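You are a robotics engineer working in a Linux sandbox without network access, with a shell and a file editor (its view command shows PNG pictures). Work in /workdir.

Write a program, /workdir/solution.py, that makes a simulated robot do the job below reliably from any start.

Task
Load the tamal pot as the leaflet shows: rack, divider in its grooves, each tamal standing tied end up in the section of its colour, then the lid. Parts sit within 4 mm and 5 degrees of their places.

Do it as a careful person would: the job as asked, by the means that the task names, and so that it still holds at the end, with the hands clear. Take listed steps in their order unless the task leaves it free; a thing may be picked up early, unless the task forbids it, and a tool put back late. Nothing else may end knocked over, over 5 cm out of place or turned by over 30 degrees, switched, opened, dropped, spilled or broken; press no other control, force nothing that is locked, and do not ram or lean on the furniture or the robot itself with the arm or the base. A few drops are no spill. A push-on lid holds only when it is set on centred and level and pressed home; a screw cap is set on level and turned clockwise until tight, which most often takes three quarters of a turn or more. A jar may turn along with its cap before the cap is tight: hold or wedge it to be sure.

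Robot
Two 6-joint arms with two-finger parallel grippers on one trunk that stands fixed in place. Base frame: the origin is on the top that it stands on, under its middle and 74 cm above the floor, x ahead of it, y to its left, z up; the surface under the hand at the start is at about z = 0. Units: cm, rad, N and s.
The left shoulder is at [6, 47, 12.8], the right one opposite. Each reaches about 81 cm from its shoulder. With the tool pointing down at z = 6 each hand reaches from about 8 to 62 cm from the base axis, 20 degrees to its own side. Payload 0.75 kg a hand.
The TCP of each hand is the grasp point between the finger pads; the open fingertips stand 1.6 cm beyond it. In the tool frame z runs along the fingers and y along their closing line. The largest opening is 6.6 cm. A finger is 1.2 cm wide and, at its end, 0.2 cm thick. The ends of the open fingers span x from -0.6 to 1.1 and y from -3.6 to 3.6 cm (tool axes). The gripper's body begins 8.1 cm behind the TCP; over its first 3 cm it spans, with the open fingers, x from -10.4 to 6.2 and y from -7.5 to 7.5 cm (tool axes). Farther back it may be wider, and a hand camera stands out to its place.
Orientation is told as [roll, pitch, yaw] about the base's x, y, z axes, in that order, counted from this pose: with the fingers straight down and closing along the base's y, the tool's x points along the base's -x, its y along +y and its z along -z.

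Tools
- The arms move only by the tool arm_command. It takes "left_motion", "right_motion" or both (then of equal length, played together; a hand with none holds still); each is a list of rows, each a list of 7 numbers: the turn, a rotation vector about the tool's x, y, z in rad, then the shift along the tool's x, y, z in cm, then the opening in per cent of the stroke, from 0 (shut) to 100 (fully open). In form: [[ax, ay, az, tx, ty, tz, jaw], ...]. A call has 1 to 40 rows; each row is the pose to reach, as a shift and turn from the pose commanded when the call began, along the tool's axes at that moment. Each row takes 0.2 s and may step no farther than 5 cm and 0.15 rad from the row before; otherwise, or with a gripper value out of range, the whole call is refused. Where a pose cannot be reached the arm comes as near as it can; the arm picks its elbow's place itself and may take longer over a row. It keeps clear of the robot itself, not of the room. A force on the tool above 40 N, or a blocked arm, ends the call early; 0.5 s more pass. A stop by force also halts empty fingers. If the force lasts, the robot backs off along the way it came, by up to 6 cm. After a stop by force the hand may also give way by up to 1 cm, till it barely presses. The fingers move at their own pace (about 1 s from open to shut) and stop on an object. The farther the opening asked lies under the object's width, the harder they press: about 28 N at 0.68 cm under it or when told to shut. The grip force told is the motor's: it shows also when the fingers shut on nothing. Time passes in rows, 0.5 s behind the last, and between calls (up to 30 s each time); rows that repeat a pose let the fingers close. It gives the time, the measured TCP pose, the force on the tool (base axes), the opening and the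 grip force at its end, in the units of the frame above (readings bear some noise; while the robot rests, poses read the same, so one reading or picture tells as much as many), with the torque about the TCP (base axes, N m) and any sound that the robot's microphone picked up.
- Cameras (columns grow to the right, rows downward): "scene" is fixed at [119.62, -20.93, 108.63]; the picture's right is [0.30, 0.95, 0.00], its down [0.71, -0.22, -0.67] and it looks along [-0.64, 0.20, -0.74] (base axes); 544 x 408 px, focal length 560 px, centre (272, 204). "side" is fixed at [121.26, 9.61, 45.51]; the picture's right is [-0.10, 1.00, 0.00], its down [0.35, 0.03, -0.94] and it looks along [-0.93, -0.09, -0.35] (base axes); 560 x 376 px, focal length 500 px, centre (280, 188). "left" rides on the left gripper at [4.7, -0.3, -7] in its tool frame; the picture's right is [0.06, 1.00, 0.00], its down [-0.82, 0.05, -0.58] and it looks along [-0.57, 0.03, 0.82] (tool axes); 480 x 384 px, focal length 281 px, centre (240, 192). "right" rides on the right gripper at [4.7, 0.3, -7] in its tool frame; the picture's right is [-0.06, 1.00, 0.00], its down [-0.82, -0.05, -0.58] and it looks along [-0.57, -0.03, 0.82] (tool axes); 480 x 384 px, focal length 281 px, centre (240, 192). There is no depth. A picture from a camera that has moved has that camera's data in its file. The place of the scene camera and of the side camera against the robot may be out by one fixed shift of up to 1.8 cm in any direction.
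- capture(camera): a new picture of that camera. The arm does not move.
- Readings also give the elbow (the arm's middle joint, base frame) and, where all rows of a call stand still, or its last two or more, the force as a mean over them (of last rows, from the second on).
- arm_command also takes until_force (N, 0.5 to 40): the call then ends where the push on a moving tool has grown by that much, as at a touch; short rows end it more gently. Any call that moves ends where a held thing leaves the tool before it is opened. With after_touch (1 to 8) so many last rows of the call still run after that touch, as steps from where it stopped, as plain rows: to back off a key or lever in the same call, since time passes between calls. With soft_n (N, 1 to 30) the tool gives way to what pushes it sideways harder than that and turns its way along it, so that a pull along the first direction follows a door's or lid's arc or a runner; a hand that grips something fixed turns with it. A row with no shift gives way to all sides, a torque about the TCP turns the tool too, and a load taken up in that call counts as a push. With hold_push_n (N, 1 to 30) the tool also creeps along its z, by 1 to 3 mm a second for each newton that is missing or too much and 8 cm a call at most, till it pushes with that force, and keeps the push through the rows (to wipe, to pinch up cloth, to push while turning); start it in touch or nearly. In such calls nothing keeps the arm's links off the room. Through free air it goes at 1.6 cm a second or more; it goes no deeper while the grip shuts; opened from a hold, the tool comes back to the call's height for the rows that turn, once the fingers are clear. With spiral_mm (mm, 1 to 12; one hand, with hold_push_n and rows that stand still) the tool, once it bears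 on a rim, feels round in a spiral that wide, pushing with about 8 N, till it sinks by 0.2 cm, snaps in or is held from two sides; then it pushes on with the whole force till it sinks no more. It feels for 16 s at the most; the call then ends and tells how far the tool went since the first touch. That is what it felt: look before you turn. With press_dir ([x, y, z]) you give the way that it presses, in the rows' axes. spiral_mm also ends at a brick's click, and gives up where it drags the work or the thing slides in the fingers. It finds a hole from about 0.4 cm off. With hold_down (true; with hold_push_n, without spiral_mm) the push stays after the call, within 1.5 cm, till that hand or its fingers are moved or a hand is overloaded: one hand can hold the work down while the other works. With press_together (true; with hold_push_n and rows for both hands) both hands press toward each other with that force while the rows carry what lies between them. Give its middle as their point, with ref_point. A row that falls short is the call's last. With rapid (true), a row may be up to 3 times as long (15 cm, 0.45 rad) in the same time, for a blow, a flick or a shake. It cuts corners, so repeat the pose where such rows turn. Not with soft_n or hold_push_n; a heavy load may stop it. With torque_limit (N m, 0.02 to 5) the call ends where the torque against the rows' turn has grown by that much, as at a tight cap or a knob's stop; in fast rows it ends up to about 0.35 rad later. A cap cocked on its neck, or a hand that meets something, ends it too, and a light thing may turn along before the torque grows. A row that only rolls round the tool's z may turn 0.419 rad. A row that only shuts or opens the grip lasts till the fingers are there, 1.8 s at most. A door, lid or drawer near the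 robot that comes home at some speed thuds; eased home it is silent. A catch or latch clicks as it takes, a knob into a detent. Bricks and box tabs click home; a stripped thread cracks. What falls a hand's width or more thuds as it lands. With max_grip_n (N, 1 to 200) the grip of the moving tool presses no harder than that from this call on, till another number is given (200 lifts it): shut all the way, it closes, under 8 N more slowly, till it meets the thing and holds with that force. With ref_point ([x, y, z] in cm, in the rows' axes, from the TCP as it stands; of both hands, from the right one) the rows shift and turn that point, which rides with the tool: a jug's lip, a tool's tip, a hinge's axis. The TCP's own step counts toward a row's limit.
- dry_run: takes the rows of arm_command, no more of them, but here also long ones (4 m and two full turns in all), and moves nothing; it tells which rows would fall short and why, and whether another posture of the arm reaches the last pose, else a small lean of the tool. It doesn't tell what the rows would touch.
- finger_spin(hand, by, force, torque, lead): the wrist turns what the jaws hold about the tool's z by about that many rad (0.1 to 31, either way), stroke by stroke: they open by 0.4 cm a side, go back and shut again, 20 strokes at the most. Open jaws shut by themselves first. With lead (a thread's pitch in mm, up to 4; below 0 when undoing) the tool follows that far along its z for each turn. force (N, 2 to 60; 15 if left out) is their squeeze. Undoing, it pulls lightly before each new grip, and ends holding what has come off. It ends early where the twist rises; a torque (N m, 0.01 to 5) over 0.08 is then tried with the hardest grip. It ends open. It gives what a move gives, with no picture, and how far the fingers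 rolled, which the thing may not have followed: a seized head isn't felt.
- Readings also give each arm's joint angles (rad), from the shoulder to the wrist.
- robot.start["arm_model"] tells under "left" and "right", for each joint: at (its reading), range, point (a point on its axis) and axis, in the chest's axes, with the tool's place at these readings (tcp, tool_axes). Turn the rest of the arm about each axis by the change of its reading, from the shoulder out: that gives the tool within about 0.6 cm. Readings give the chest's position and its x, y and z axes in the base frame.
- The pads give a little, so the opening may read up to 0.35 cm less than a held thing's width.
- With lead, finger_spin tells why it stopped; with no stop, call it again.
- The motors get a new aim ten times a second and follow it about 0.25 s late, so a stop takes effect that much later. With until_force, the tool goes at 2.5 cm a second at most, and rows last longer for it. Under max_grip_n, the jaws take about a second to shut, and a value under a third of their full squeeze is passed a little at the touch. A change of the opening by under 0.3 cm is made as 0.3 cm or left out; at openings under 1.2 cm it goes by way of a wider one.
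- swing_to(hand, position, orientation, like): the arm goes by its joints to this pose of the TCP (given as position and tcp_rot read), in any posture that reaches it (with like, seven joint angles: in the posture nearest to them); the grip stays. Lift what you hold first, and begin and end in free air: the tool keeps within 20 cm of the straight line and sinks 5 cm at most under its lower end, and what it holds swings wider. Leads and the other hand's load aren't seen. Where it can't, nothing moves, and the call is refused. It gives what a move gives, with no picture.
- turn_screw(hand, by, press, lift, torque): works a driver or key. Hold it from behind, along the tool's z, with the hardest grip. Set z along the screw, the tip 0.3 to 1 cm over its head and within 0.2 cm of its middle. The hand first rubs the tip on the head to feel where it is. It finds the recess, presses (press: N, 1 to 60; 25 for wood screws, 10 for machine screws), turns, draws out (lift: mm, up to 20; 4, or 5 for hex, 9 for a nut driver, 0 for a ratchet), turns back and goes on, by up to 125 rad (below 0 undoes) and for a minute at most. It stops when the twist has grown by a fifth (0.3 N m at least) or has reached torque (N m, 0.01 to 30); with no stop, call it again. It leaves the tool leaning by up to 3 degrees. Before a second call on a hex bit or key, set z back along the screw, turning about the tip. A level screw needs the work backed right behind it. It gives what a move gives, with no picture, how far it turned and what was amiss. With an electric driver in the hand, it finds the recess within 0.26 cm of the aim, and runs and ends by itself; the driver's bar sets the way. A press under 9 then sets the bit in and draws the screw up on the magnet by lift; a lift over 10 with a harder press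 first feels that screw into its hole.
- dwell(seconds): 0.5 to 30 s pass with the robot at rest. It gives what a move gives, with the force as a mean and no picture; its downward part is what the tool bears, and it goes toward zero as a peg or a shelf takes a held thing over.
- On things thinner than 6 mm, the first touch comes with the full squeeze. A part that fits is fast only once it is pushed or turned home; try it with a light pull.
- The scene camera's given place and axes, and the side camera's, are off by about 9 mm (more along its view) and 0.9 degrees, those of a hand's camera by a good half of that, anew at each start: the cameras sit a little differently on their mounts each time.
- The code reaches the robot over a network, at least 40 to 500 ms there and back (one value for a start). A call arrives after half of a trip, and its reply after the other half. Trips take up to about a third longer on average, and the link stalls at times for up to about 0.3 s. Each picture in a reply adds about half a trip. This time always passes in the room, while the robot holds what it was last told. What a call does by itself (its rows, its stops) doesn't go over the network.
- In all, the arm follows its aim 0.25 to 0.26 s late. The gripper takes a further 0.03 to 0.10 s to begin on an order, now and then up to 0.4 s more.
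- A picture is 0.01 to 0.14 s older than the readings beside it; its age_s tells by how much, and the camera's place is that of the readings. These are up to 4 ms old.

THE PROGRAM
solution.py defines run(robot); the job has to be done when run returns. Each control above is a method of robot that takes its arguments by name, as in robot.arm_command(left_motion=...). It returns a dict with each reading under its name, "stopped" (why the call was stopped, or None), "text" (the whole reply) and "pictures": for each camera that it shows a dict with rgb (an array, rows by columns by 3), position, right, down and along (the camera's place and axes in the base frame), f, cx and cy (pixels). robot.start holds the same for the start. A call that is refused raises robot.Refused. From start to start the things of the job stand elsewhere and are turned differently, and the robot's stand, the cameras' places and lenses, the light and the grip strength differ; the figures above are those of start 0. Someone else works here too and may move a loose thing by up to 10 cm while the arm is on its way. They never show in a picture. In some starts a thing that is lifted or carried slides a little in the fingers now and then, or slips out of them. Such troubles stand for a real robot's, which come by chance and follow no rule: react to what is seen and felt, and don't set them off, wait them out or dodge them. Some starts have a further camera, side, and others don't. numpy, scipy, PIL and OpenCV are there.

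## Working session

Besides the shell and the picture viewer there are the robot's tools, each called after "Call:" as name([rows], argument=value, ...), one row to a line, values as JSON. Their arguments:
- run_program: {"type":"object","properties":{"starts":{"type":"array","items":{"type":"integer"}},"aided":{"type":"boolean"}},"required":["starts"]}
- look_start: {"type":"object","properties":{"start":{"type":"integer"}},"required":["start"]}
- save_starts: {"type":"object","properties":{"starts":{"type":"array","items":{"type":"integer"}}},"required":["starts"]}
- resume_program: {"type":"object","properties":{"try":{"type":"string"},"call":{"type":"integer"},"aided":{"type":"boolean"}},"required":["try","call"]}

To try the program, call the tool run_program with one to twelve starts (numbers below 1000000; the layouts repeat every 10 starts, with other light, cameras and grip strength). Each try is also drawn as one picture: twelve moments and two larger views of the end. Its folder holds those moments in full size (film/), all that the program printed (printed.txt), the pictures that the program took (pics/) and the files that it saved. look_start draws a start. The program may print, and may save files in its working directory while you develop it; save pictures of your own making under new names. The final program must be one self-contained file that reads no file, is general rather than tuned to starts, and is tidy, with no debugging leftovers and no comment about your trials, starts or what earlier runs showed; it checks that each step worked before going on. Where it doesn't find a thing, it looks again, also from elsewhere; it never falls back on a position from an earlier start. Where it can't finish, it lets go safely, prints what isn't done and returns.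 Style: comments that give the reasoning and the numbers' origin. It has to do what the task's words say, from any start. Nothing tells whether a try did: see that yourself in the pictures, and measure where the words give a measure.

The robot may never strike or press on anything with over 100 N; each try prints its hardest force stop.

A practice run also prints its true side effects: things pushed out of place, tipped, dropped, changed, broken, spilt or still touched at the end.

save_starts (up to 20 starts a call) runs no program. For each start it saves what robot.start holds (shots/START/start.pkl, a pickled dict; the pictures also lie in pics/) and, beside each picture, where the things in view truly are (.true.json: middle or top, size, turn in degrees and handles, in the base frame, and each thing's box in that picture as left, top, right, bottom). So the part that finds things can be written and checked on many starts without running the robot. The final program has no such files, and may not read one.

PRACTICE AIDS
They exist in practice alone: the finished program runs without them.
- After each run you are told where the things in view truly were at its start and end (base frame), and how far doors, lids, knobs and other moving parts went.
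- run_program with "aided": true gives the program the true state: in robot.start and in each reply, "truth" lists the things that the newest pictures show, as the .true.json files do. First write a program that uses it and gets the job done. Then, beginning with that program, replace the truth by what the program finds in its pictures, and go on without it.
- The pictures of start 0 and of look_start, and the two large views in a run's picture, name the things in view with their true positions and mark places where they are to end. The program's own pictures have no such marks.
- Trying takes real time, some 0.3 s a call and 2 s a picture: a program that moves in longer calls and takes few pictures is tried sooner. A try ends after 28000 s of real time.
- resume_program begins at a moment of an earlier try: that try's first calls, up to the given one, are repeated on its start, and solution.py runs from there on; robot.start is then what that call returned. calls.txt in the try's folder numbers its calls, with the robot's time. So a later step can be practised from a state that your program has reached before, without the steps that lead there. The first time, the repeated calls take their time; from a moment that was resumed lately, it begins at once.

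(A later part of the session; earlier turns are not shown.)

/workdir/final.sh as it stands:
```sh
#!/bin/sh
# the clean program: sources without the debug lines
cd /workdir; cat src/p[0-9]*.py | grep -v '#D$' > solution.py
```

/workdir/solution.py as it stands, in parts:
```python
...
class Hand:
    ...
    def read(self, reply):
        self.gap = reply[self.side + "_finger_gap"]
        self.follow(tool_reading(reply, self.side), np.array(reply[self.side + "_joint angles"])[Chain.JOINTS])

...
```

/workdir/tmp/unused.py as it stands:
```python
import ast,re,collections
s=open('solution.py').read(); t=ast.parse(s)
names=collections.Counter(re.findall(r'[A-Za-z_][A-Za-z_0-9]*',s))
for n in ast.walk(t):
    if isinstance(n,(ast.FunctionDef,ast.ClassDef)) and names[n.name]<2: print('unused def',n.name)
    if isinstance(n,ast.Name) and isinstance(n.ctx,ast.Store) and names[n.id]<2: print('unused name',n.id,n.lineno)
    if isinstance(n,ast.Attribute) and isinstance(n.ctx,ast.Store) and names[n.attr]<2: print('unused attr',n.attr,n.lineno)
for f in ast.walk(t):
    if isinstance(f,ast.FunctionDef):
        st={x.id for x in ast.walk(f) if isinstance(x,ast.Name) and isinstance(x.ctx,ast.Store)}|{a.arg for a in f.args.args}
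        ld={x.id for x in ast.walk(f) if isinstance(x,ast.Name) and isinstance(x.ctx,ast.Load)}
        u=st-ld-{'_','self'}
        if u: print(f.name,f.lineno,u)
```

```bash
cd /workdir && ./final.sh && cp -r src tmp/src_v55 && grep -nE "note\(|\.reply|truth|#D" solution.py; python3 tmp/unused.py; awk 'length>130' solution.py | wc -l; wc -l solution.py; md5sum solution.py; python3 -c "import ast;ast.parse(open('solution.py').read())"; cp solution.py tmp/final_v55.py
```

```text
unused def __matmul__
unused def __call__
sunk 417 {'pose'}
opening 490 {'hold'}
seats 493 {'hold'}
seats 564 {'hold', 'yaw'}
seats 658 {'yaw'}
outline 736 {'eye'}
0
2327 solution.py
f4c98b937c4c018f233367b3bc35533e  solution.py
```

```bash
cd /workdir && cat src/p0_doc.py src/p6_plan.py
```

```text
"""Load the tamal pot as its leaflet shows: rack, divider, the green, red and pink tamales, lid.

The fits leave about a millimetre, while the arms' readings are off by several millimetres and
degrees. So nothing is placed by the readings alone. The outlines of the known shapes are fitted to
the pictures, which finds the things and calibrates the arms and cameras in one estimate. One hand
carries a part while the other watches it from the side; every grip, descent and release is
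checked, and after any trouble the hands are freed, the part is looked for and the step begins anew.

Lengths are in cm and angles in degrees, except for joint angles and rotation vectors (rad).
"""


# ---------------------------------------------------------------- where the arms may go

Surroundings = collections.namedtuple("Surroundings", "cylinders balls ground")
# How a part is carried: by which arm, with the tool at which pose in its frame, and to which pose.
Plan = collections.namedtuple("Plan", "risk arm hold end", defaults=(None, None, None))


class Planner:
    """Chooses grips, viewpoints and ways by how much room they leave."""
    TRUNK = ((0, 0, 9, 6.0), (-1, 0, 35, 3.5), (-5, 0, 99, 3.5))    # upright cylinders, like a thing's BULK

    def __init__(self, things, arms):
        self.things, self.arms, self.fixtures = things, arms, list(self.TRUNK)

    def surroundings(self, arm, ignore=None, other_arm=True):
        """The cylinders (x, y, top, radius) and balls (x, y, z, radius) that an arm must avoid, and the ground."""
        carried = [each.load for each in self.arms]
        cylinders = [self.fixtures] + [thing.cylinders(thing.pose) for thing in self.things if thing not in (ignore, *carried)]
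        other = self.arms[arm is self.arms[0]]
        # A tamal may have rolled off the board.
        ground = min(BOARD, ignore.middle(ignore.pose)[2] - 1.45) if ignore else BOARD
        return Surroundings(np.vstack(cylinders), other.balls(other.hand.q, other.hand.gap)[:None if other_arm else 0], ground)

    @staticmethod
    def room(arm, q, gap, surroundings, load=None):
        """The free distance round each ball of the arm and each slice of its load."""
        cylinders, others, ground = surroundings
        balls = arm.balls(q, gap)
        parts = np.c_[balls, np.zeros(len(balls))]
        if load:
            # A level slice is a disc; as the load tips, it turns into a ball.
            bulk = np.vstack([load.BULK, np.array(load.BULK) * [1, 1, 0, 1]])
            pose = arm.chain.forward(q + arm.hand.errors(q))[0] @ load.frame.local
            ball = bulk[:, 3] * np.sin(np.radians(pose.tilt))
            parts = np.vstack([parts, np.c_[pose(bulk[:, :3]), ball, bulk[:, 3] - ball]])
        beside = norm(parts[:, None, :2] - cylinders[:, :2]) - cylinders[:, 3] - parts[:, 4:]
        above = parts[:, 2:3] - cylinders[:, 2]
        free = np.minimum(np.maximum(beside, above), 0) + np.hypot(np.maximum(beside, 0), np.maximum(above, 0))
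        # The other arm's true place is less sure than a thing's, and the robot itself wants a berth there.
        between = norm(parts[:, None, :3] - others[:, :3]) - others[:, 3] - parts[:, 4:] - 2.0
        # Nor does it let the hand come much within 8 cm of the axis of its own shoulder.
        own = np.where(np.arange(len(parts)) < arm.HAND_BALLS, norm(parts[:, :2] - arm.chain.shoulder[:2]) - 7.5, np.inf)
        return np.c_[free, between, own, parts[:, 2] - ground].min(axis=1) - parts[:, 3]

    def risk(self, arm, pose, gap, surroundings):
        """Grows near things, full stretch, a joint's end or a shunned posture; infinite if the pose can't be taken."""
        q = arm.reach(pose)
        if q is None or norm((pose.t - arm.chain.shoulder)[:2]) < 13:       # there the hand would meet its own arm
            return np.inf
        room = self.room(arm, q, gap, surroundings)
        # A straight wrist counts as an end, for there its two rolls spin against each other.
        ends = np.r_[np.minimum(q - arm.chain.low, arm.chain.high - q), q[4] - 0.18]
        if room.min() < 0 or ends.min() < 0.02:
            return np.inf
        return (np.exp(-room).sum() + 8 * np.exp(-arm.slack(pose) / 1.5) + 3 * np.exp(-ends / 0.07).sum()
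                + sum(20 * np.exp(-norm(q - shunned) / 0.4) for shunned in arm.shunned))

    @staticmethod
    def lift(arm, part, tool):
        """How far a part goes straight up from this pose of the tool: by its LIFT, if the arm's reach allows."""
        return next((rise for rise in np.arange(part.LIFT, 2.5, -1.5) if arm.slack(tool.shifted(rise * UP)) > 1.5), 2.5)

    def sidestep(self, arm, part):
        """The least level shift that takes a wide part out from under the pot's handle and off its neighbours."""
        own, others = part.cylinders(part.pose), self.surroundings(arm, part).cylinders
        shifts = grid(*[np.arange(-5, 5.1, 0.5)] * 2, [0])
        room = np.array([np.min(norm(own[:, None, :2] + shift[:2] - others[:, :2]) - own[:, 3:] - others[:, 3])
                         for shift in shifts])
        shifts = shifts[np.argsort(norm(shifts) + 5 * np.maximum(1.5 - room, 0))]
        return next((shift for shift in shifts if arm.slack(arm.pose.shifted(shift + part.LIFT * UP)) > 0.5), 0 * UP)

    def fetches(self, arm, part, start, holds, limit, trim=0.0):
        """Those holds, with their risk, by which the arm can take up the part from that pose for less than the limit()."""
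        around = self.surroundings(arm, part, other_arm=False)
        around.cylinders[:, 2:] -= trim
        for hold, risk in holds:
            pick, gap = start @ hold, part.opening(hold)
            if abs(pick.R[2, 1]) < 0.5 and pick.R[2, 2] < -0.3:     # closing about level, and from above
                hover, lift = part.hover(start, hold), self.lift(arm, part, pick)
                risk += part.LIFT - lift
                for pose in (pick, max(hover, pick.shifted(lift * UP), key=lambda pose: pose.t[2])):
                    if risk < limit():
                        risk += self.risk(arm, pose, gap, around)
                # Nothing else may lie on the fingers' way down, or between them, such as a vane that the part leans on.
                passing = (hover, gap), (hover.toward(pick, 0.5), gap), (pick, gap - 1.6)
                if risk < limit() and all(self.risk(arm, *each, around) < np.inf for each in passing):
                    yield hold, risk

    def stance(self, part, start, pot, seats=None):
        """The best way to carry a part between that pose and one of its seats, which are in the pot's frame."""
        best, vessel = Plan(np.inf), pot.pose
        yaw = (vessel.inverse() @ start).yaw
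        for arm in self.arms:
            around = self.surroundings(arm, part, other_arm=False)
            for hold, fetching in self.fetches(arm, part, start, part.holds(), lambda: best.risk):
                for seat in seats or part.seats(yaw, hold):
                    risk = fetching + abs(wrap(seat.yaw - yaw)) / 15 * isinstance(part, (Rack, Lid))
                    for rise in (part.STAGES[0].height - part.REST, 0):
                        if risk < best.risk:
                            risk += self.risk(arm, (vessel @ seat @ hold).shifted(rise * UP), part.OPENING, around)
                    if risk < best.risk:
                        best = Plan(risk, arm, hold, seat)
        return best

    @staticmethod
    def clearance(points, around):
        """How far each point lies from the nearest thing, seen from above."""
        return np.min(norm(points[:, None, :2] - around.cylinders[:, :2]) - around.cylinders[:, 3], axis=1)

    def spots(self, around):
        """The roomiest spots of the board. It has no hollows, so all between two things is on it."""
        places = [(thing.first or thing.pose).t[:2] for thing in self.things if isinstance(thing, (Pot, Part))]
        points = np.vstack([np.linspace(a, b, 9) for a, b in itertools.combinations(places, 2)])
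        chosen = []
        for point in points[np.argsort(-self.clearance(points, around))]:
            if all(norm(point - other) > 5 for other in chosen):
                chosen.append(point)
        return chosen[:10]

    def footing(self, arm, tamal, holds, pot, best=Plan(np.inf)):
        """The best way to stand a tamal on the board by one of the holds.

        Failing that, it is left there tipped by one or two quarter turns, to be taken anew by a better hold.
        """
        @functools.cache
        def onward(x, y, yaw):
            return self.stance(tamal, Pose(turn_z(yaw), (x, y, BOARD)), pot).risk

        @functools.cache
        def retake(x, y, toward_foot):
            """A hand that leans toward a lying tamal's foot stays above the board as it stands it up."""
            poses = [Pose(tool_axes(toward_foot, lean), (x, y, BOARD + 2.3)) for lean in (15, 45)]
            alone = around._replace(balls=around.balls[:0])
            return min(50, *(self.risk(each, pose, arm.STROKE, alone) for each in self.arms for pose in poses))

        around = self.surroundings(arm, tamal, other_arm=bool(arm.load))._replace(ground=BOARD)
        spots, middle = self.spots(around), tamal.HEIGHT / 2
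        tips = (0, 1, -1) if (tamal.origin if arm.load else tamal.pose).tilt > 150 else (0, 1, -1, 2)
        for tip, (hold, fetching), spot in itertools.product(tips, holds, spots):
            lying = tip % 2
            attitude = Pose(turn(tip * np.pi / 2 * hold.R[:, 1]), (1.5 if lying else middle) * UP) @ Pose(t=-middle * UP)
            # In the spots' middle it can't roll off the board if it topples.
            least = fetching + 25 * tip ** 2 + norm(spot - np.mean(spots, axis=0)) / 3
            for yaw in range(0, 360, 30) if least < best.risk and (attitude @ hold).R[2, 2] < 0.1 else ():
                end = Pose(turn_z(yaw), (*spot, BOARD)) @ attitude
                room = self.clearance(end(np.outer((1, middle, 9), UP)), around).min() - 4
                risk = least + 3 * np.exp(-room) if room > -1 else np.inf
                for rise in (0, self.lift(arm, tamal, end @ hold)):
                    if risk < best.risk:
                        risk += self.risk(arm, (end @ hold).shifted(rise * UP), tamal.opening(hold), around)
                if risk < best.risk and tip != 2:
                    risk += (retake(*spot, 15 * round(bearing(-end.R[:, 2]) / 15)) if lying else onward(*spot, yaw % 180)) / 2
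                if risk < best.risk:
                    best = Plan(risk, arm, hold, end)
        return best

    def rescue(self, tamal, pot):
        """The best way to take up a tamal in any attitude and give it a footing."""
        best = Plan(np.inf)
        # The fingers and the things round it are drawn some 5 mm too large, which is given up at a price.
        for trim, arm in itertools.product((0.0, 0.3, 0.6), self.arms):
            holds = ((hold, cost + 100 * trim) for hold, cost in tamal.rescue_holds() if cost + 100 * trim < best.risk)
            holds = self.fetches(arm, tamal, tamal.pose, holds, lambda: best.risk, trim)
            best = self.footing(arm, tamal, sorted(holds, key=lambda hold: hold[1])[:60], pot, best)
        return best

    def safest(self, arm, choices, keep_off=None):
        """Of (cost, pose) choices for an empty hand, the pose of least cost and risk.

        It keeps off the given balls instead of the other arm's present ones.
        """
        cylinders, others, ground = self.surroundings(arm)
        # There is no need for close quarters here, and the arm may not be calibrated yet.
        around = cylinders + [0, 0, 1.5, 1.5], (others if keep_off is None else keep_off) + [0, 0, 0, 1.5], ground
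        best = (np.inf, None)
        for cost, pose in sorted(choices, key=lambda choice: choice[0]):
            if cost < best[0]:
                best = min(best, (cost + self.risk(arm, pose, arm.STROKE, around), pose), key=lambda choice: choice[0])
        if best[1] is None:
            raise Failed(f"the {arm.side} hand finds no free place")
        return best[1]

    def viewpoint(self, arm, target, distance, lean=0, aside=0, keep_off=None):
        """A pose from which the hand's camera sees the target just above the fingertips.

        The hand leans about that much, and heads that far aside of straight away from its shoulder.
        """
        choices, mount = [], arm.hand.mount
        for turned, leaning, farther in itertools.product(range(-75, 76, 15), range(-30, 51, 10), (0, 4, 8, -4)):
            R = tool_axes(bearing(target - arm.chain.shoulder) + turned, leaning)
            pose = Pose(R, target - R @ (mount.t + (distance + farther) * mount.R @ unit(np.array([0, -0.15, 1]))))
            choices.append((abs(turned - aside) / 45 + abs(leaning - lean) / 25 + abs(farther) / 8, pose))
        return self.safest(arm, choices, keep_off)

    def parking(self, arm, place):
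        """A raised pose near the hand's present one, but well away from a place."""
        choices, shoulder = [], arm.chain.shoulder * [1, 1, 0]
        for turned, radius, height in itertools.product(range(-60, 61, 15), (25, 32, 40), (28, 34, 40)):
            way = bearing(arm.pose.t - shoulder) + turned
            pose = Pose(tool_axes(way, 20), shoulder + radius * heading(way) + height * UP)
            choices.append((norm(pose.t - arm.pose.t) / 20 + max(0, 30 - norm((pose.t - place)[:2])) / 2, pose))
        return self.safest(arm, choices)

    def way(self, arm, goal, speed):
        """Motor angles for the shortest way to a pose that leaves 2 cm, or else the roomiest one."""
        start, around, gap = arm.pose, self.surroundings(arm), max(arm.hand.gap, arm.opening)
        best = (-np.inf, None)
        for rise, pull, bend in [(None, 0, 0)] + list(itertools.product((0, 4, 9, 15), (0, 7, 14, -7), (0, 1))):
            stops = [goal]
            if rise is not None:
                # Up, across and down; a hand near full stretch has to draw in as it rises.
                top = max(start.t[2], goal.t[2]) + rise
                stops = [self.raised(arm, end, top, pull) for end in (start, goal)] + stops
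            if any(stop is None for stop in stops) or (bend and arm.load and not isinstance(arm.load, Tamal)):
                continue
            here, legs = start, [arm.hand.q[None]]
            for i, stop in enumerate(stops):
                leg = arm.swing(legs[-1][-1], stop) if bend and i == 1 else arm.route(here, legs[-1][-1], stop, speed)
                if leg is None:
                    break
                here = stop
                legs.append(leg)
            else:
                angles = np.vstack(legs)
                room = np.array([self.room(arm, q, gap, around, arm.load) for q in angles])
                # No part needs more room on the way than it has at an end.
                spare = (room - np.minimum(2.0, np.minimum(room[0], room[-1]) - 0.3)).min()
                if spare >= 0:
                    return angles[1:]
                if room.min() > min(0.5, room[0].min()) - 0.2 and spare > best[0]:
                    best = (spare, angles[1:])
        if best[1] is None:
            raise Failed(f"the {arm.side} arm finds no free way")
        return best[1]

    @staticmethod
    def raised(arm, pose, top, pull):
        """That pose at another height, drawn toward the shoulder by pull at least and as far as its reach demands."""
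        inward = unit((arm.chain.shoulder - pose.t) * [1, 1, 0])
        for more in range(0, 21, 2):
            stop = pose.shifted((top - pose.t[2]) * UP + (pull + more) * inward)
            if arm.slack(stop) > min(1.5, arm.slack(pose)) - 0.01:
                return stop
        return None
```

Call:
run_program(starts=[82,83,84,85,86,87,88,89], aided=false)

```text
start 82: the program ran to its end; ended at 833 s after 392 calls; force stops 0; side effects: none; picture: runs/056_start82/film.png
truly, at the start (base frame, cm): steaming rack middle [42.8, -18.0, 7.5], turned 135.0 degrees; pot divider middle [50.2, 3.2, 5.8], turned -165.0 degrees; green tamal middle [13.4, 19.1, 6.4], turned 135.0 degrees; green tamal middle [22.6, 19.8, 6.4], turned 135.0 degrees; green tamal middle [4.2, 18.4, 6.4], turned 135.0 degrees; red tamal middle [14.1, 28.3, 6.4], turned 135.0 degrees; red tamal middle [12.7, 9.9, 6.4], turned 135.0 degrees; red tamal middle [17.7, 14.8, 6.4], turned 135.0 degrees; pink tamal middle [18.4, 24.0, 6.4], turned 135.0 degrees; pink tamal middle [9.2, 23.3, 6.4], turned 135.0 degrees; pink tamal middle [8.5, 14.1, 6.4], turned 135.0 degrees; domed lid middle [62.8, -16.8, 5.0], turned 135.0 degrees; tamal pot middle [28.0, -1.1, 7.0], turned 135.0 degrees; tamal work board middle [36.4, -0.4, 1.5], turned 135.0 degrees; leaflet middle [22.3, -28.3, 14.2], turned 124.0 degrees
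truly, at the end (base frame, cm): steaming rack middle [28.0, -1.1, 7.9], turned 135.0 degrees; pot divider middle [26.1, -0.6, 8.8], turned -105.0 degrees; green tamal middle [22.3, -1.9, 9.4], turned 45.0 degrees; green tamal middle [27.3, -6.7, 9.4], turned -136.0 degrees; green tamal middle [25.3, -3.7, 9.4], turned -136.0 degrees; red tamal middle [32.0, -2.2, 9.4], turned 166.0 degrees; red tamal middle [33.6, 1.0, 9.4], turned 157.0 degrees; red tamal middle [31.8, -5.8, 9.4], turned 165.0 degrees; pink tamal middle [30.0, 4.1, 9.4], turned -75.0 degrees; pink tamal middle [27.1, 2.6, 9.4], turned -75.0 degrees; pink tamal middle [23.6, 2.5, 9.4], turned 105.0 degrees; domed lid middle [28.0, -1.0, 15.6], turned 137.0 degrees; leaflet middle [22.3, -28.3, 14.2], turned 124.0 degrees; tamal pot middle [28.0, -1.1, 7.0], turned 135.0 degrees; tamal work board middle [36.4, -0.4, 1.5], turned 135.0 degrees
Beginning anew: the left arm was stopped in row 9 (left hand): the held thing left the tool.
The pot is loaded and closed.

start 83: the program ran to its end; ended at 922 s after 404 calls; force stops 0; side effects: none; picture: runs/056_start83/film.png
truly, at the start (base frame, cm): steaming rack middle [42.8, -18.0, 7.5], turned 135.0 degrees; pot divider middle [50.2, 3.2, 5.8], turned -165.0 degrees; green tamal middle [13.4, 19.1, 6.4], turned 135.0 degrees; green tamal middle [22.6, 19.8, 6.4], turned 135.0 degrees; green tamal middle [4.2, 18.4, 6.4], turned 135.0 degrees; red tamal middle [14.1, 28.3, 6.4], turned 135.0 degrees; red tamal middle [12.7, 9.9, 6.4], turned 135.0 degrees; red tamal middle [17.7, 14.8, 6.4], turned 135.0 degrees; pink tamal middle [18.4, 24.0, 6.4], turned 135.0 degrees; pink tamal middle [9.2, 23.3, 6.4], turned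 135.0 degrees; pink tamal middle [8.5, 14.1, 6.4], turned 135.0 degrees; domed lid middle [62.8, -16.8, 5.0], turned 135.0 degrees; leaflet middle [21.1, -26.9, 13.9], turned 122.0 degrees; tamal pot middle [27.9, -1.1, 7.0], turned 135.0 degrees; tamal work board middle [36.4, -0.4, 1.5], turned 135.0 degrees
truly, at the end (base frame, cm): steaming rack middle [27.9, -1.2, 7.9], turned 135.0 degrees; pot divider middle [25.9, -0.7, 8.8], turned -105.0 degrees; green tamal middle [22.3, -2.0, 9.4], turned 46.0 degrees; green tamal middle [27.2, -6.9, 9.4], turned -134.0 degrees; green tamal middle [25.5, -4.2, 9.4], turned 45.0 degrees; red tamal middle [31.4, -2.3, 9.4], turned 164.0 degrees; red tamal middle [33.4, 0.6, 9.4], turned 165.0 degrees; red tamal middle [31.2, -5.9, 9.4], turned 165.0 degrees; pink tamal middle [30.1, 3.9, 9.4], turned -75.0 degrees; pink tamal middle [26.9, 2.6, 9.4], turned -75.0 degrees; pink tamal middle [23.5, 2.2, 9.4], turned 106.0 degrees; domed lid middle [27.9, -1.1, 15.6], turned 133.0 degrees; leaflet middle [21.1, -26.9, 13.9], turned 122.0 degrees; tamal pot middle [27.9, -1.2, 7.0], turned 135.0 degrees; tamal work board middle [36.4, -0.4, 1.5], turned 135.0 degrees
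The pot is loaded and closed.

start 84: the program ran to its end; ended at 789 s after 361 calls; force stops 0; side effects: none; picture: runs/056_start84/film.png
truly, at the start (base frame, cm): steaming rack middle [42.8, -18.0, 7.5], turned 135.0 degrees; pot divider middle [50.2, 3.2, 5.8], turned -165.0 degrees; green tamal middle [13.4, 19.1, 6.4], turned 135.0 degrees; green tamal middle [22.6, 19.8, 6.4], turned 135.0 degrees; green tamal middle [4.2, 18.4, 6.4], turned 135.0 degrees; red tamal middle [14.1, 28.3, 6.4], turned 135.0 degrees; red tamal middle [12.7, 9.9, 6.4], turned 135.0 degrees; red tamal middle [17.7, 14.8, 6.4], turned 135.0 degrees; pink tamal middle [18.4, 24.0, 6.4], turned 135.0 degrees; pink tamal middle [9.2, 23.3, 6.4], turned 135.0 degrees; pink tamal middle [8.5, 14.1, 6.4], turned 135.0 degrees; domed lid middle [62.8, -16.8, 5.0], turned 135.0 degrees; leaflet middle [24.4, -30.6, 13.3], turned 132.0 degrees; tamal work board middle [36.4, -0.4, 1.5], turned 135.0 degrees; tamal pot middle [27.9, -1.1, 7.0], turned 135.0 degrees
truly, at the end (base frame, cm): steaming rack middle [27.9, -1.1, 7.9], turned 135.0 degrees; pot divider middle [25.8, -0.5, 8.8], turned -105.0 degrees; green tamal middle [22.2, -2.0, 9.4], turned 44.0 degrees; green tamal middle [26.9, -6.8, 9.4], turned -136.0 degrees; green tamal middle [25.1, -3.9, 9.4], turned -136.0 degrees; red tamal middle [31.6, -2.0, 9.4], turned 164.0 degrees; red tamal middle [33.3, 1.1, 9.4], turned 165.0 degrees; red tamal middle [31.5, -5.6, 9.4], turned 164.0 degrees; pink tamal middle [27.0, 2.9, 9.4], turned -75.0 degrees; pink tamal middle [30.0, 4.3, 9.4], turned -77.0 degrees; pink tamal middle [23.5, 2.8, 9.4], turned 104.0 degrees; domed lid middle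 [27.9, -1.0, 15.6], turned 136.0 degrees; leaflet middle [24.4, -30.6, 13.3], turned 132.0 degrees; tamal pot middle [27.9, -1.1, 7.0], turned 135.0 degrees; tamal work board middle [36.4, -0.4, 1.5], turned 135.0 degrees
The pot is loaded and closed.

start 85: the program ran to its end; ended at 759 s after 378 calls; force stops 0; side effects: none; picture: runs/056_start85/film.png
truly, at the start (base frame, cm): steaming rack middle [42.8, -18.0, 7.5], turned 135.0 degrees; pot divider middle [50.2, 3.2, 5.8], turned -165.0 degrees; green tamal middle [13.4, 19.1, 6.4], turned 135.0 degrees; green tamal middle [22.6, 19.8, 6.4], turned 135.0 degrees; green tamal middle [4.2, 18.4, 6.4], turned 135.0 degrees; red tamal middle [14.1, 28.3, 6.4], turned 135.0 degrees; red tamal middle [12.7, 9.9, 6.4], turned 135.0 degrees; red tamal middle [17.7, 14.8, 6.4], turned 135.0 degrees; pink tamal middle [18.4, 24.0, 6.4], turned 135.0 degrees; pink tamal middle [9.2, 23.3, 6.4], turned 135.0 degrees; pink tamal middle [8.5, 14.1, 6.4], turned 135.0 degrees; domed lid middle [62.8, -16.8, 5.0], turned 135.0 degrees; tamal pot middle [27.9, -1.1, 7.0], turned 135.0 degrees; tamal work board middle [36.4, -0.4, 1.5], turned 135.0 degrees; leaflet middle [21.4, -27.7, 13.3], turned 140.0 degrees
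truly, at the end (base frame, cm): steaming rack middle [27.9, -1.1, 7.9], turned 136.0 degrees; pot divider middle [25.8, -0.6, 8.8], turned -105.0 degrees; green tamal middle [22.1, -2.0, 9.4], turned 45.0 degrees; green tamal middle [26.9, -6.8, 9.4], turned -136.0 degrees; green tamal middle [25.2, -4.0, 9.4], turned 45.0 degrees; red tamal middle [31.8, -2.3, 9.4], turned 164.0 degrees; red tamal middle [33.3, 0.9, 9.4], turned 164.0 degrees; red tamal middle [31.5, -5.5, 9.4], turned 165.0 degrees; pink tamal middle [29.9, 4.2, 9.4], turned -77.0 degrees; pink tamal middle [26.9, 2.6, 9.4], turned -77.0 degrees; pink tamal middle [23.2, 2.3, 9.4], turned 104.0 degrees; domed lid middle [27.9, -1.2, 15.6], turned 136.0 degrees; leaflet middle [21.4, -27.7, 13.3], turned 140.0 degrees; tamal pot middle [27.9, -1.1, 7.0], turned 135.0 degrees; tamal work board middle [36.4, -0.4, 1.5], turned 135.0 degrees
The pot is loaded and closed.

start 86: the program ran to its end; ended at 944 s after 453 calls; force stops 0; side effects: none; picture: runs/056_start86/film.png
truly, at the start (base frame, cm): steaming rack middle [42.8, -18.0, 7.5], turned 135.0 degrees; pot divider middle [50.2, 3.2, 5.8], turned -165.0 degrees; green tamal middle [13.4, 19.1, 6.4], turned 135.0 degrees; green tamal middle [22.6, 19.8, 6.4], turned 135.0 degrees; green tamal middle [4.2, 18.4, 6.4], turned 135.0 degrees; red tamal middle [14.1, 28.3, 6.4], turned 135.0 degrees; red tamal middle [12.7, 9.9, 6.4], turned 135.0 degrees; red tamal middle [17.7, 14.8, 6.4], turned 135.0 degrees; pink tamal middle [18.4, 24.0, 6.4], turned 135.0 degrees; pink tamal middle [9.2, 23.3, 6.4], turned 135.0 degrees; pink tamal middle [8.5, 14.1, 6.4], turned 135.0 degrees; domed lid middle [62.8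, -16.8, 5.0], turned 135.0 degrees; tamal pot middle [27.9, -1.1, 7.0], turned 135.0 degrees; tamal work board middle [36.4, -0.4, 1.5], turned 135.0 degrees; leaflet middle [15.1, -27.8, 13.3], turned 146.0 degrees
truly, at the end (base frame, cm): steaming rack middle [27.9, -1.0, 7.9], turned 135.0 degrees; pot divider middle [25.8, -0.5, 8.8], turned -105.0 degrees; green tamal middle [22.1, -1.9, 9.4], turned 46.0 degrees; green tamal middle [26.9, -6.7, 9.4], turned -132.0 degrees; green tamal middle [25.2, -3.9, 9.4], turned 47.0 degrees; red tamal middle [31.7, -2.2, 9.4], turned 165.0 degrees; red tamal middle [33.2, 0.9, 9.4], turned 165.0 degrees; red tamal middle [31.5, -5.8, 9.4], turned 165.0 degrees; pink tamal middle [26.8, 2.7, 9.4], turned -75.0 degrees; pink tamal middle [29.9, 4.2, 9.4], turned -77.0 degrees; pink tamal middle [23.3, 2.3, 9.4], turned 106.0 degrees; domed lid middle [27.9, -1.1, 15.6], turned 135.0 degrees; leaflet middle [15.1, -27.8, 13.3], turned 146.0 degrees; tamal pot middle [27.9, -1.1, 7.0], turned 135.0 degrees; tamal work board middle [36.4, -0.4, 1.5], turned 135.0 degrees
Beginning anew: the rack is no longer where it was.
Beginning anew: the divider has slid too far to be put in.
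Beginning anew: the left arm was stopped in row 8 (left hand): the held thing left the tool.
Beginning anew: the left arm was stopped in row 8 (left hand): the held thing left the tool.
Beginning anew: the right arm was stopped in row 6 (right hand): the held thing left the tool.
The pot is loaded and closed.

start 87: the simulator could not run this start; take another

start 88: the program ran to its end; ended at 791 s after 356 calls; force stops 0; side effects: none; picture: runs/056_start88/film.png
truly, at the start (base frame, cm): steaming rack middle [42.8, -18.0, 7.5], turned 135.0 degrees; pot divider middle [50.2, 3.2, 5.8], turned -165.0 degrees; green tamal middle [13.4, 19.1, 6.4], turned 135.0 degrees; green tamal middle [22.6, 19.8, 6.4], turned 135.0 degrees; green tamal middle [4.2, 18.4, 6.4], turned 135.0 degrees; red tamal middle [14.1, 28.3, 6.4], turned 135.0 degrees; red tamal middle [12.7, 9.9, 6.4], turned 135.0 degrees; red tamal middle [17.7, 14.8, 6.4], turned 135.0 degrees; pink tamal middle [18.4, 24.0, 6.4], turned 135.0 degrees; pink tamal middle [9.2, 23.3, 6.4], turned 135.0 degrees; pink tamal middle [8.5, 14.1, 6.4], turned 135.0 degrees; domed lid middle [62.8, -16.8, 5.0], turned 135.0 degrees; tamal pot middle [27.9, -1.1, 7.0], turned 135.0 degrees; tamal work board middle [36.4, -0.4, 1.5], turned 135.0 degrees; leaflet middle [14.6, -24.8, 13.3], turned 147.0 degrees
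truly, at the end (base frame, cm): steaming rack middle [27.8, -1.2, 7.9], turned 136.0 degrees; pot divider middle [25.8, -0.7, 8.8], turned -105.0 degrees; green tamal middle [22.2, -1.9, 9.4], turned 42.0 degrees; green tamal middle [27.0, -6.7, 9.4], turned -136.0 degrees; green tamal middle [25.1, -3.9, 9.4], turned 45.0 degrees; red tamal middle [31.7, -2.1, 9.4], turned 163.0 degrees; red tamal middle [33.4, 1.0, 9.4], turned 164.0 degrees; red tamal middle [31.3, -5.6, 9.4], turned 164.0 degrees; pink tamal middle [29.9, 4.0, 9.4], turned -76.0 degrees; pink tamal middle [26.7, 2.6, 9.4], turned -77.0 degrees; pink tamal middle [23.6, 2.4, 9.4], turned 105.0 degrees; domed lid middle [27.9, -1.2, 15.6], turned 135.0 degrees; leaflet middle [14.6, -24.8, 13.3], turned 147.0 degrees; tamal pot middle [27.9, -1.2, 7.0], turned 135.0 degrees; tamal work board middle [36.4, -0.4, 1.5], turned 135.0 degrees
The pot is loaded and closed.

start 89: the program ran to its end; ended at 713 s after 346 calls; force stops 0; side effects: none; picture: runs/056_start89/film.png
truly, at the start (base frame, cm): steaming rack middle [42.8, -18.0, 7.5], turned 135.0 degrees; pot divider middle [50.2, 3.2, 5.8], turned -165.0 degrees; green tamal middle [13.4, 19.1, 6.4], turned 135.0 degrees; green tamal middle [22.6, 19.8, 6.4], turned 135.0 degrees; green tamal middle [4.2, 18.4, 6.4], turned 135.0 degrees; red tamal middle [14.1, 28.3, 6.4], turned 135.0 degrees; red tamal middle [12.7, 9.9, 6.4], turned 135.0 degrees; red tamal middle [17.7, 14.8, 6.4], turned 135.0 degrees; pink tamal middle [18.4, 24.0, 6.4], turned 135.0 degrees; pink tamal middle [9.2, 23.3, 6.4], turned 135.0 degrees; pink tamal middle [8.5, 14.1, 6.4], turned 135.0 degrees; domed lid middle [62.8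, -16.8, 5.0], turned 135.0 degrees; tamal pot middle [27.9, -1.1, 7.0], turned 135.0 degrees; leaflet middle [18.7, -20.8, 13.3], turned 136.0 degrees; tamal work board middle [36.4, -0.4, 1.5], turned 135.0 degrees
truly, at the end (base frame, cm): steaming rack middle [27.9, -1.2, 7.9], turned 135.0 degrees; pot divider middle [25.8, -0.7, 8.8], turned -105.0 degrees; green tamal middle [22.1, -2.2, 9.4], turned 44.0 degrees; green tamal middle [27.0, -7.0, 9.4], turned -135.0 degrees; green tamal middle [25.1, -4.1, 9.4], turned 45.0 degrees; red tamal middle [31.6, -2.2, 9.4], turned 164.0 degrees; red tamal middle [33.1, 1.1, 9.4], turned 164.0 degrees; red tamal middle [31.2, -5.8, 9.4], turned 164.0 degrees; pink tamal middle [29.9, 4.3, 9.4], turned -77.0 degrees; pink tamal middle [27.0, 2.6, 9.4], turned -77.0 degrees; pink tamal middle [23.2, 2.3, 9.4], turned 104.0 degrees; domed lid middle [27.9, -1.2, 15.6], turned 136.0 degrees; leaflet middle [18.7, -20.8, 13.3], turned 136.0 degrees; tamal pot middle [27.9, -1.2, 7.0], turned 135.0 degrees; tamal work board middle [36.4, -0.4, 1.5], turned 135.0 degrees
The pot is loaded and closed.
```

```bash
cd /workdir && md5sum solution.py tmp/final_v55.py && ls runs | tail -10
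```

```text
f4c98b937c4c018f233367b3bc35533e  solution.py
f4c98b937c4c018f233367b3bc35533e  tmp/final_v55.py
053_start9
054_start9
055_start9
056_start82
056_start83
056_start84
056_start85
056_start86
056_start88
056_start89
```

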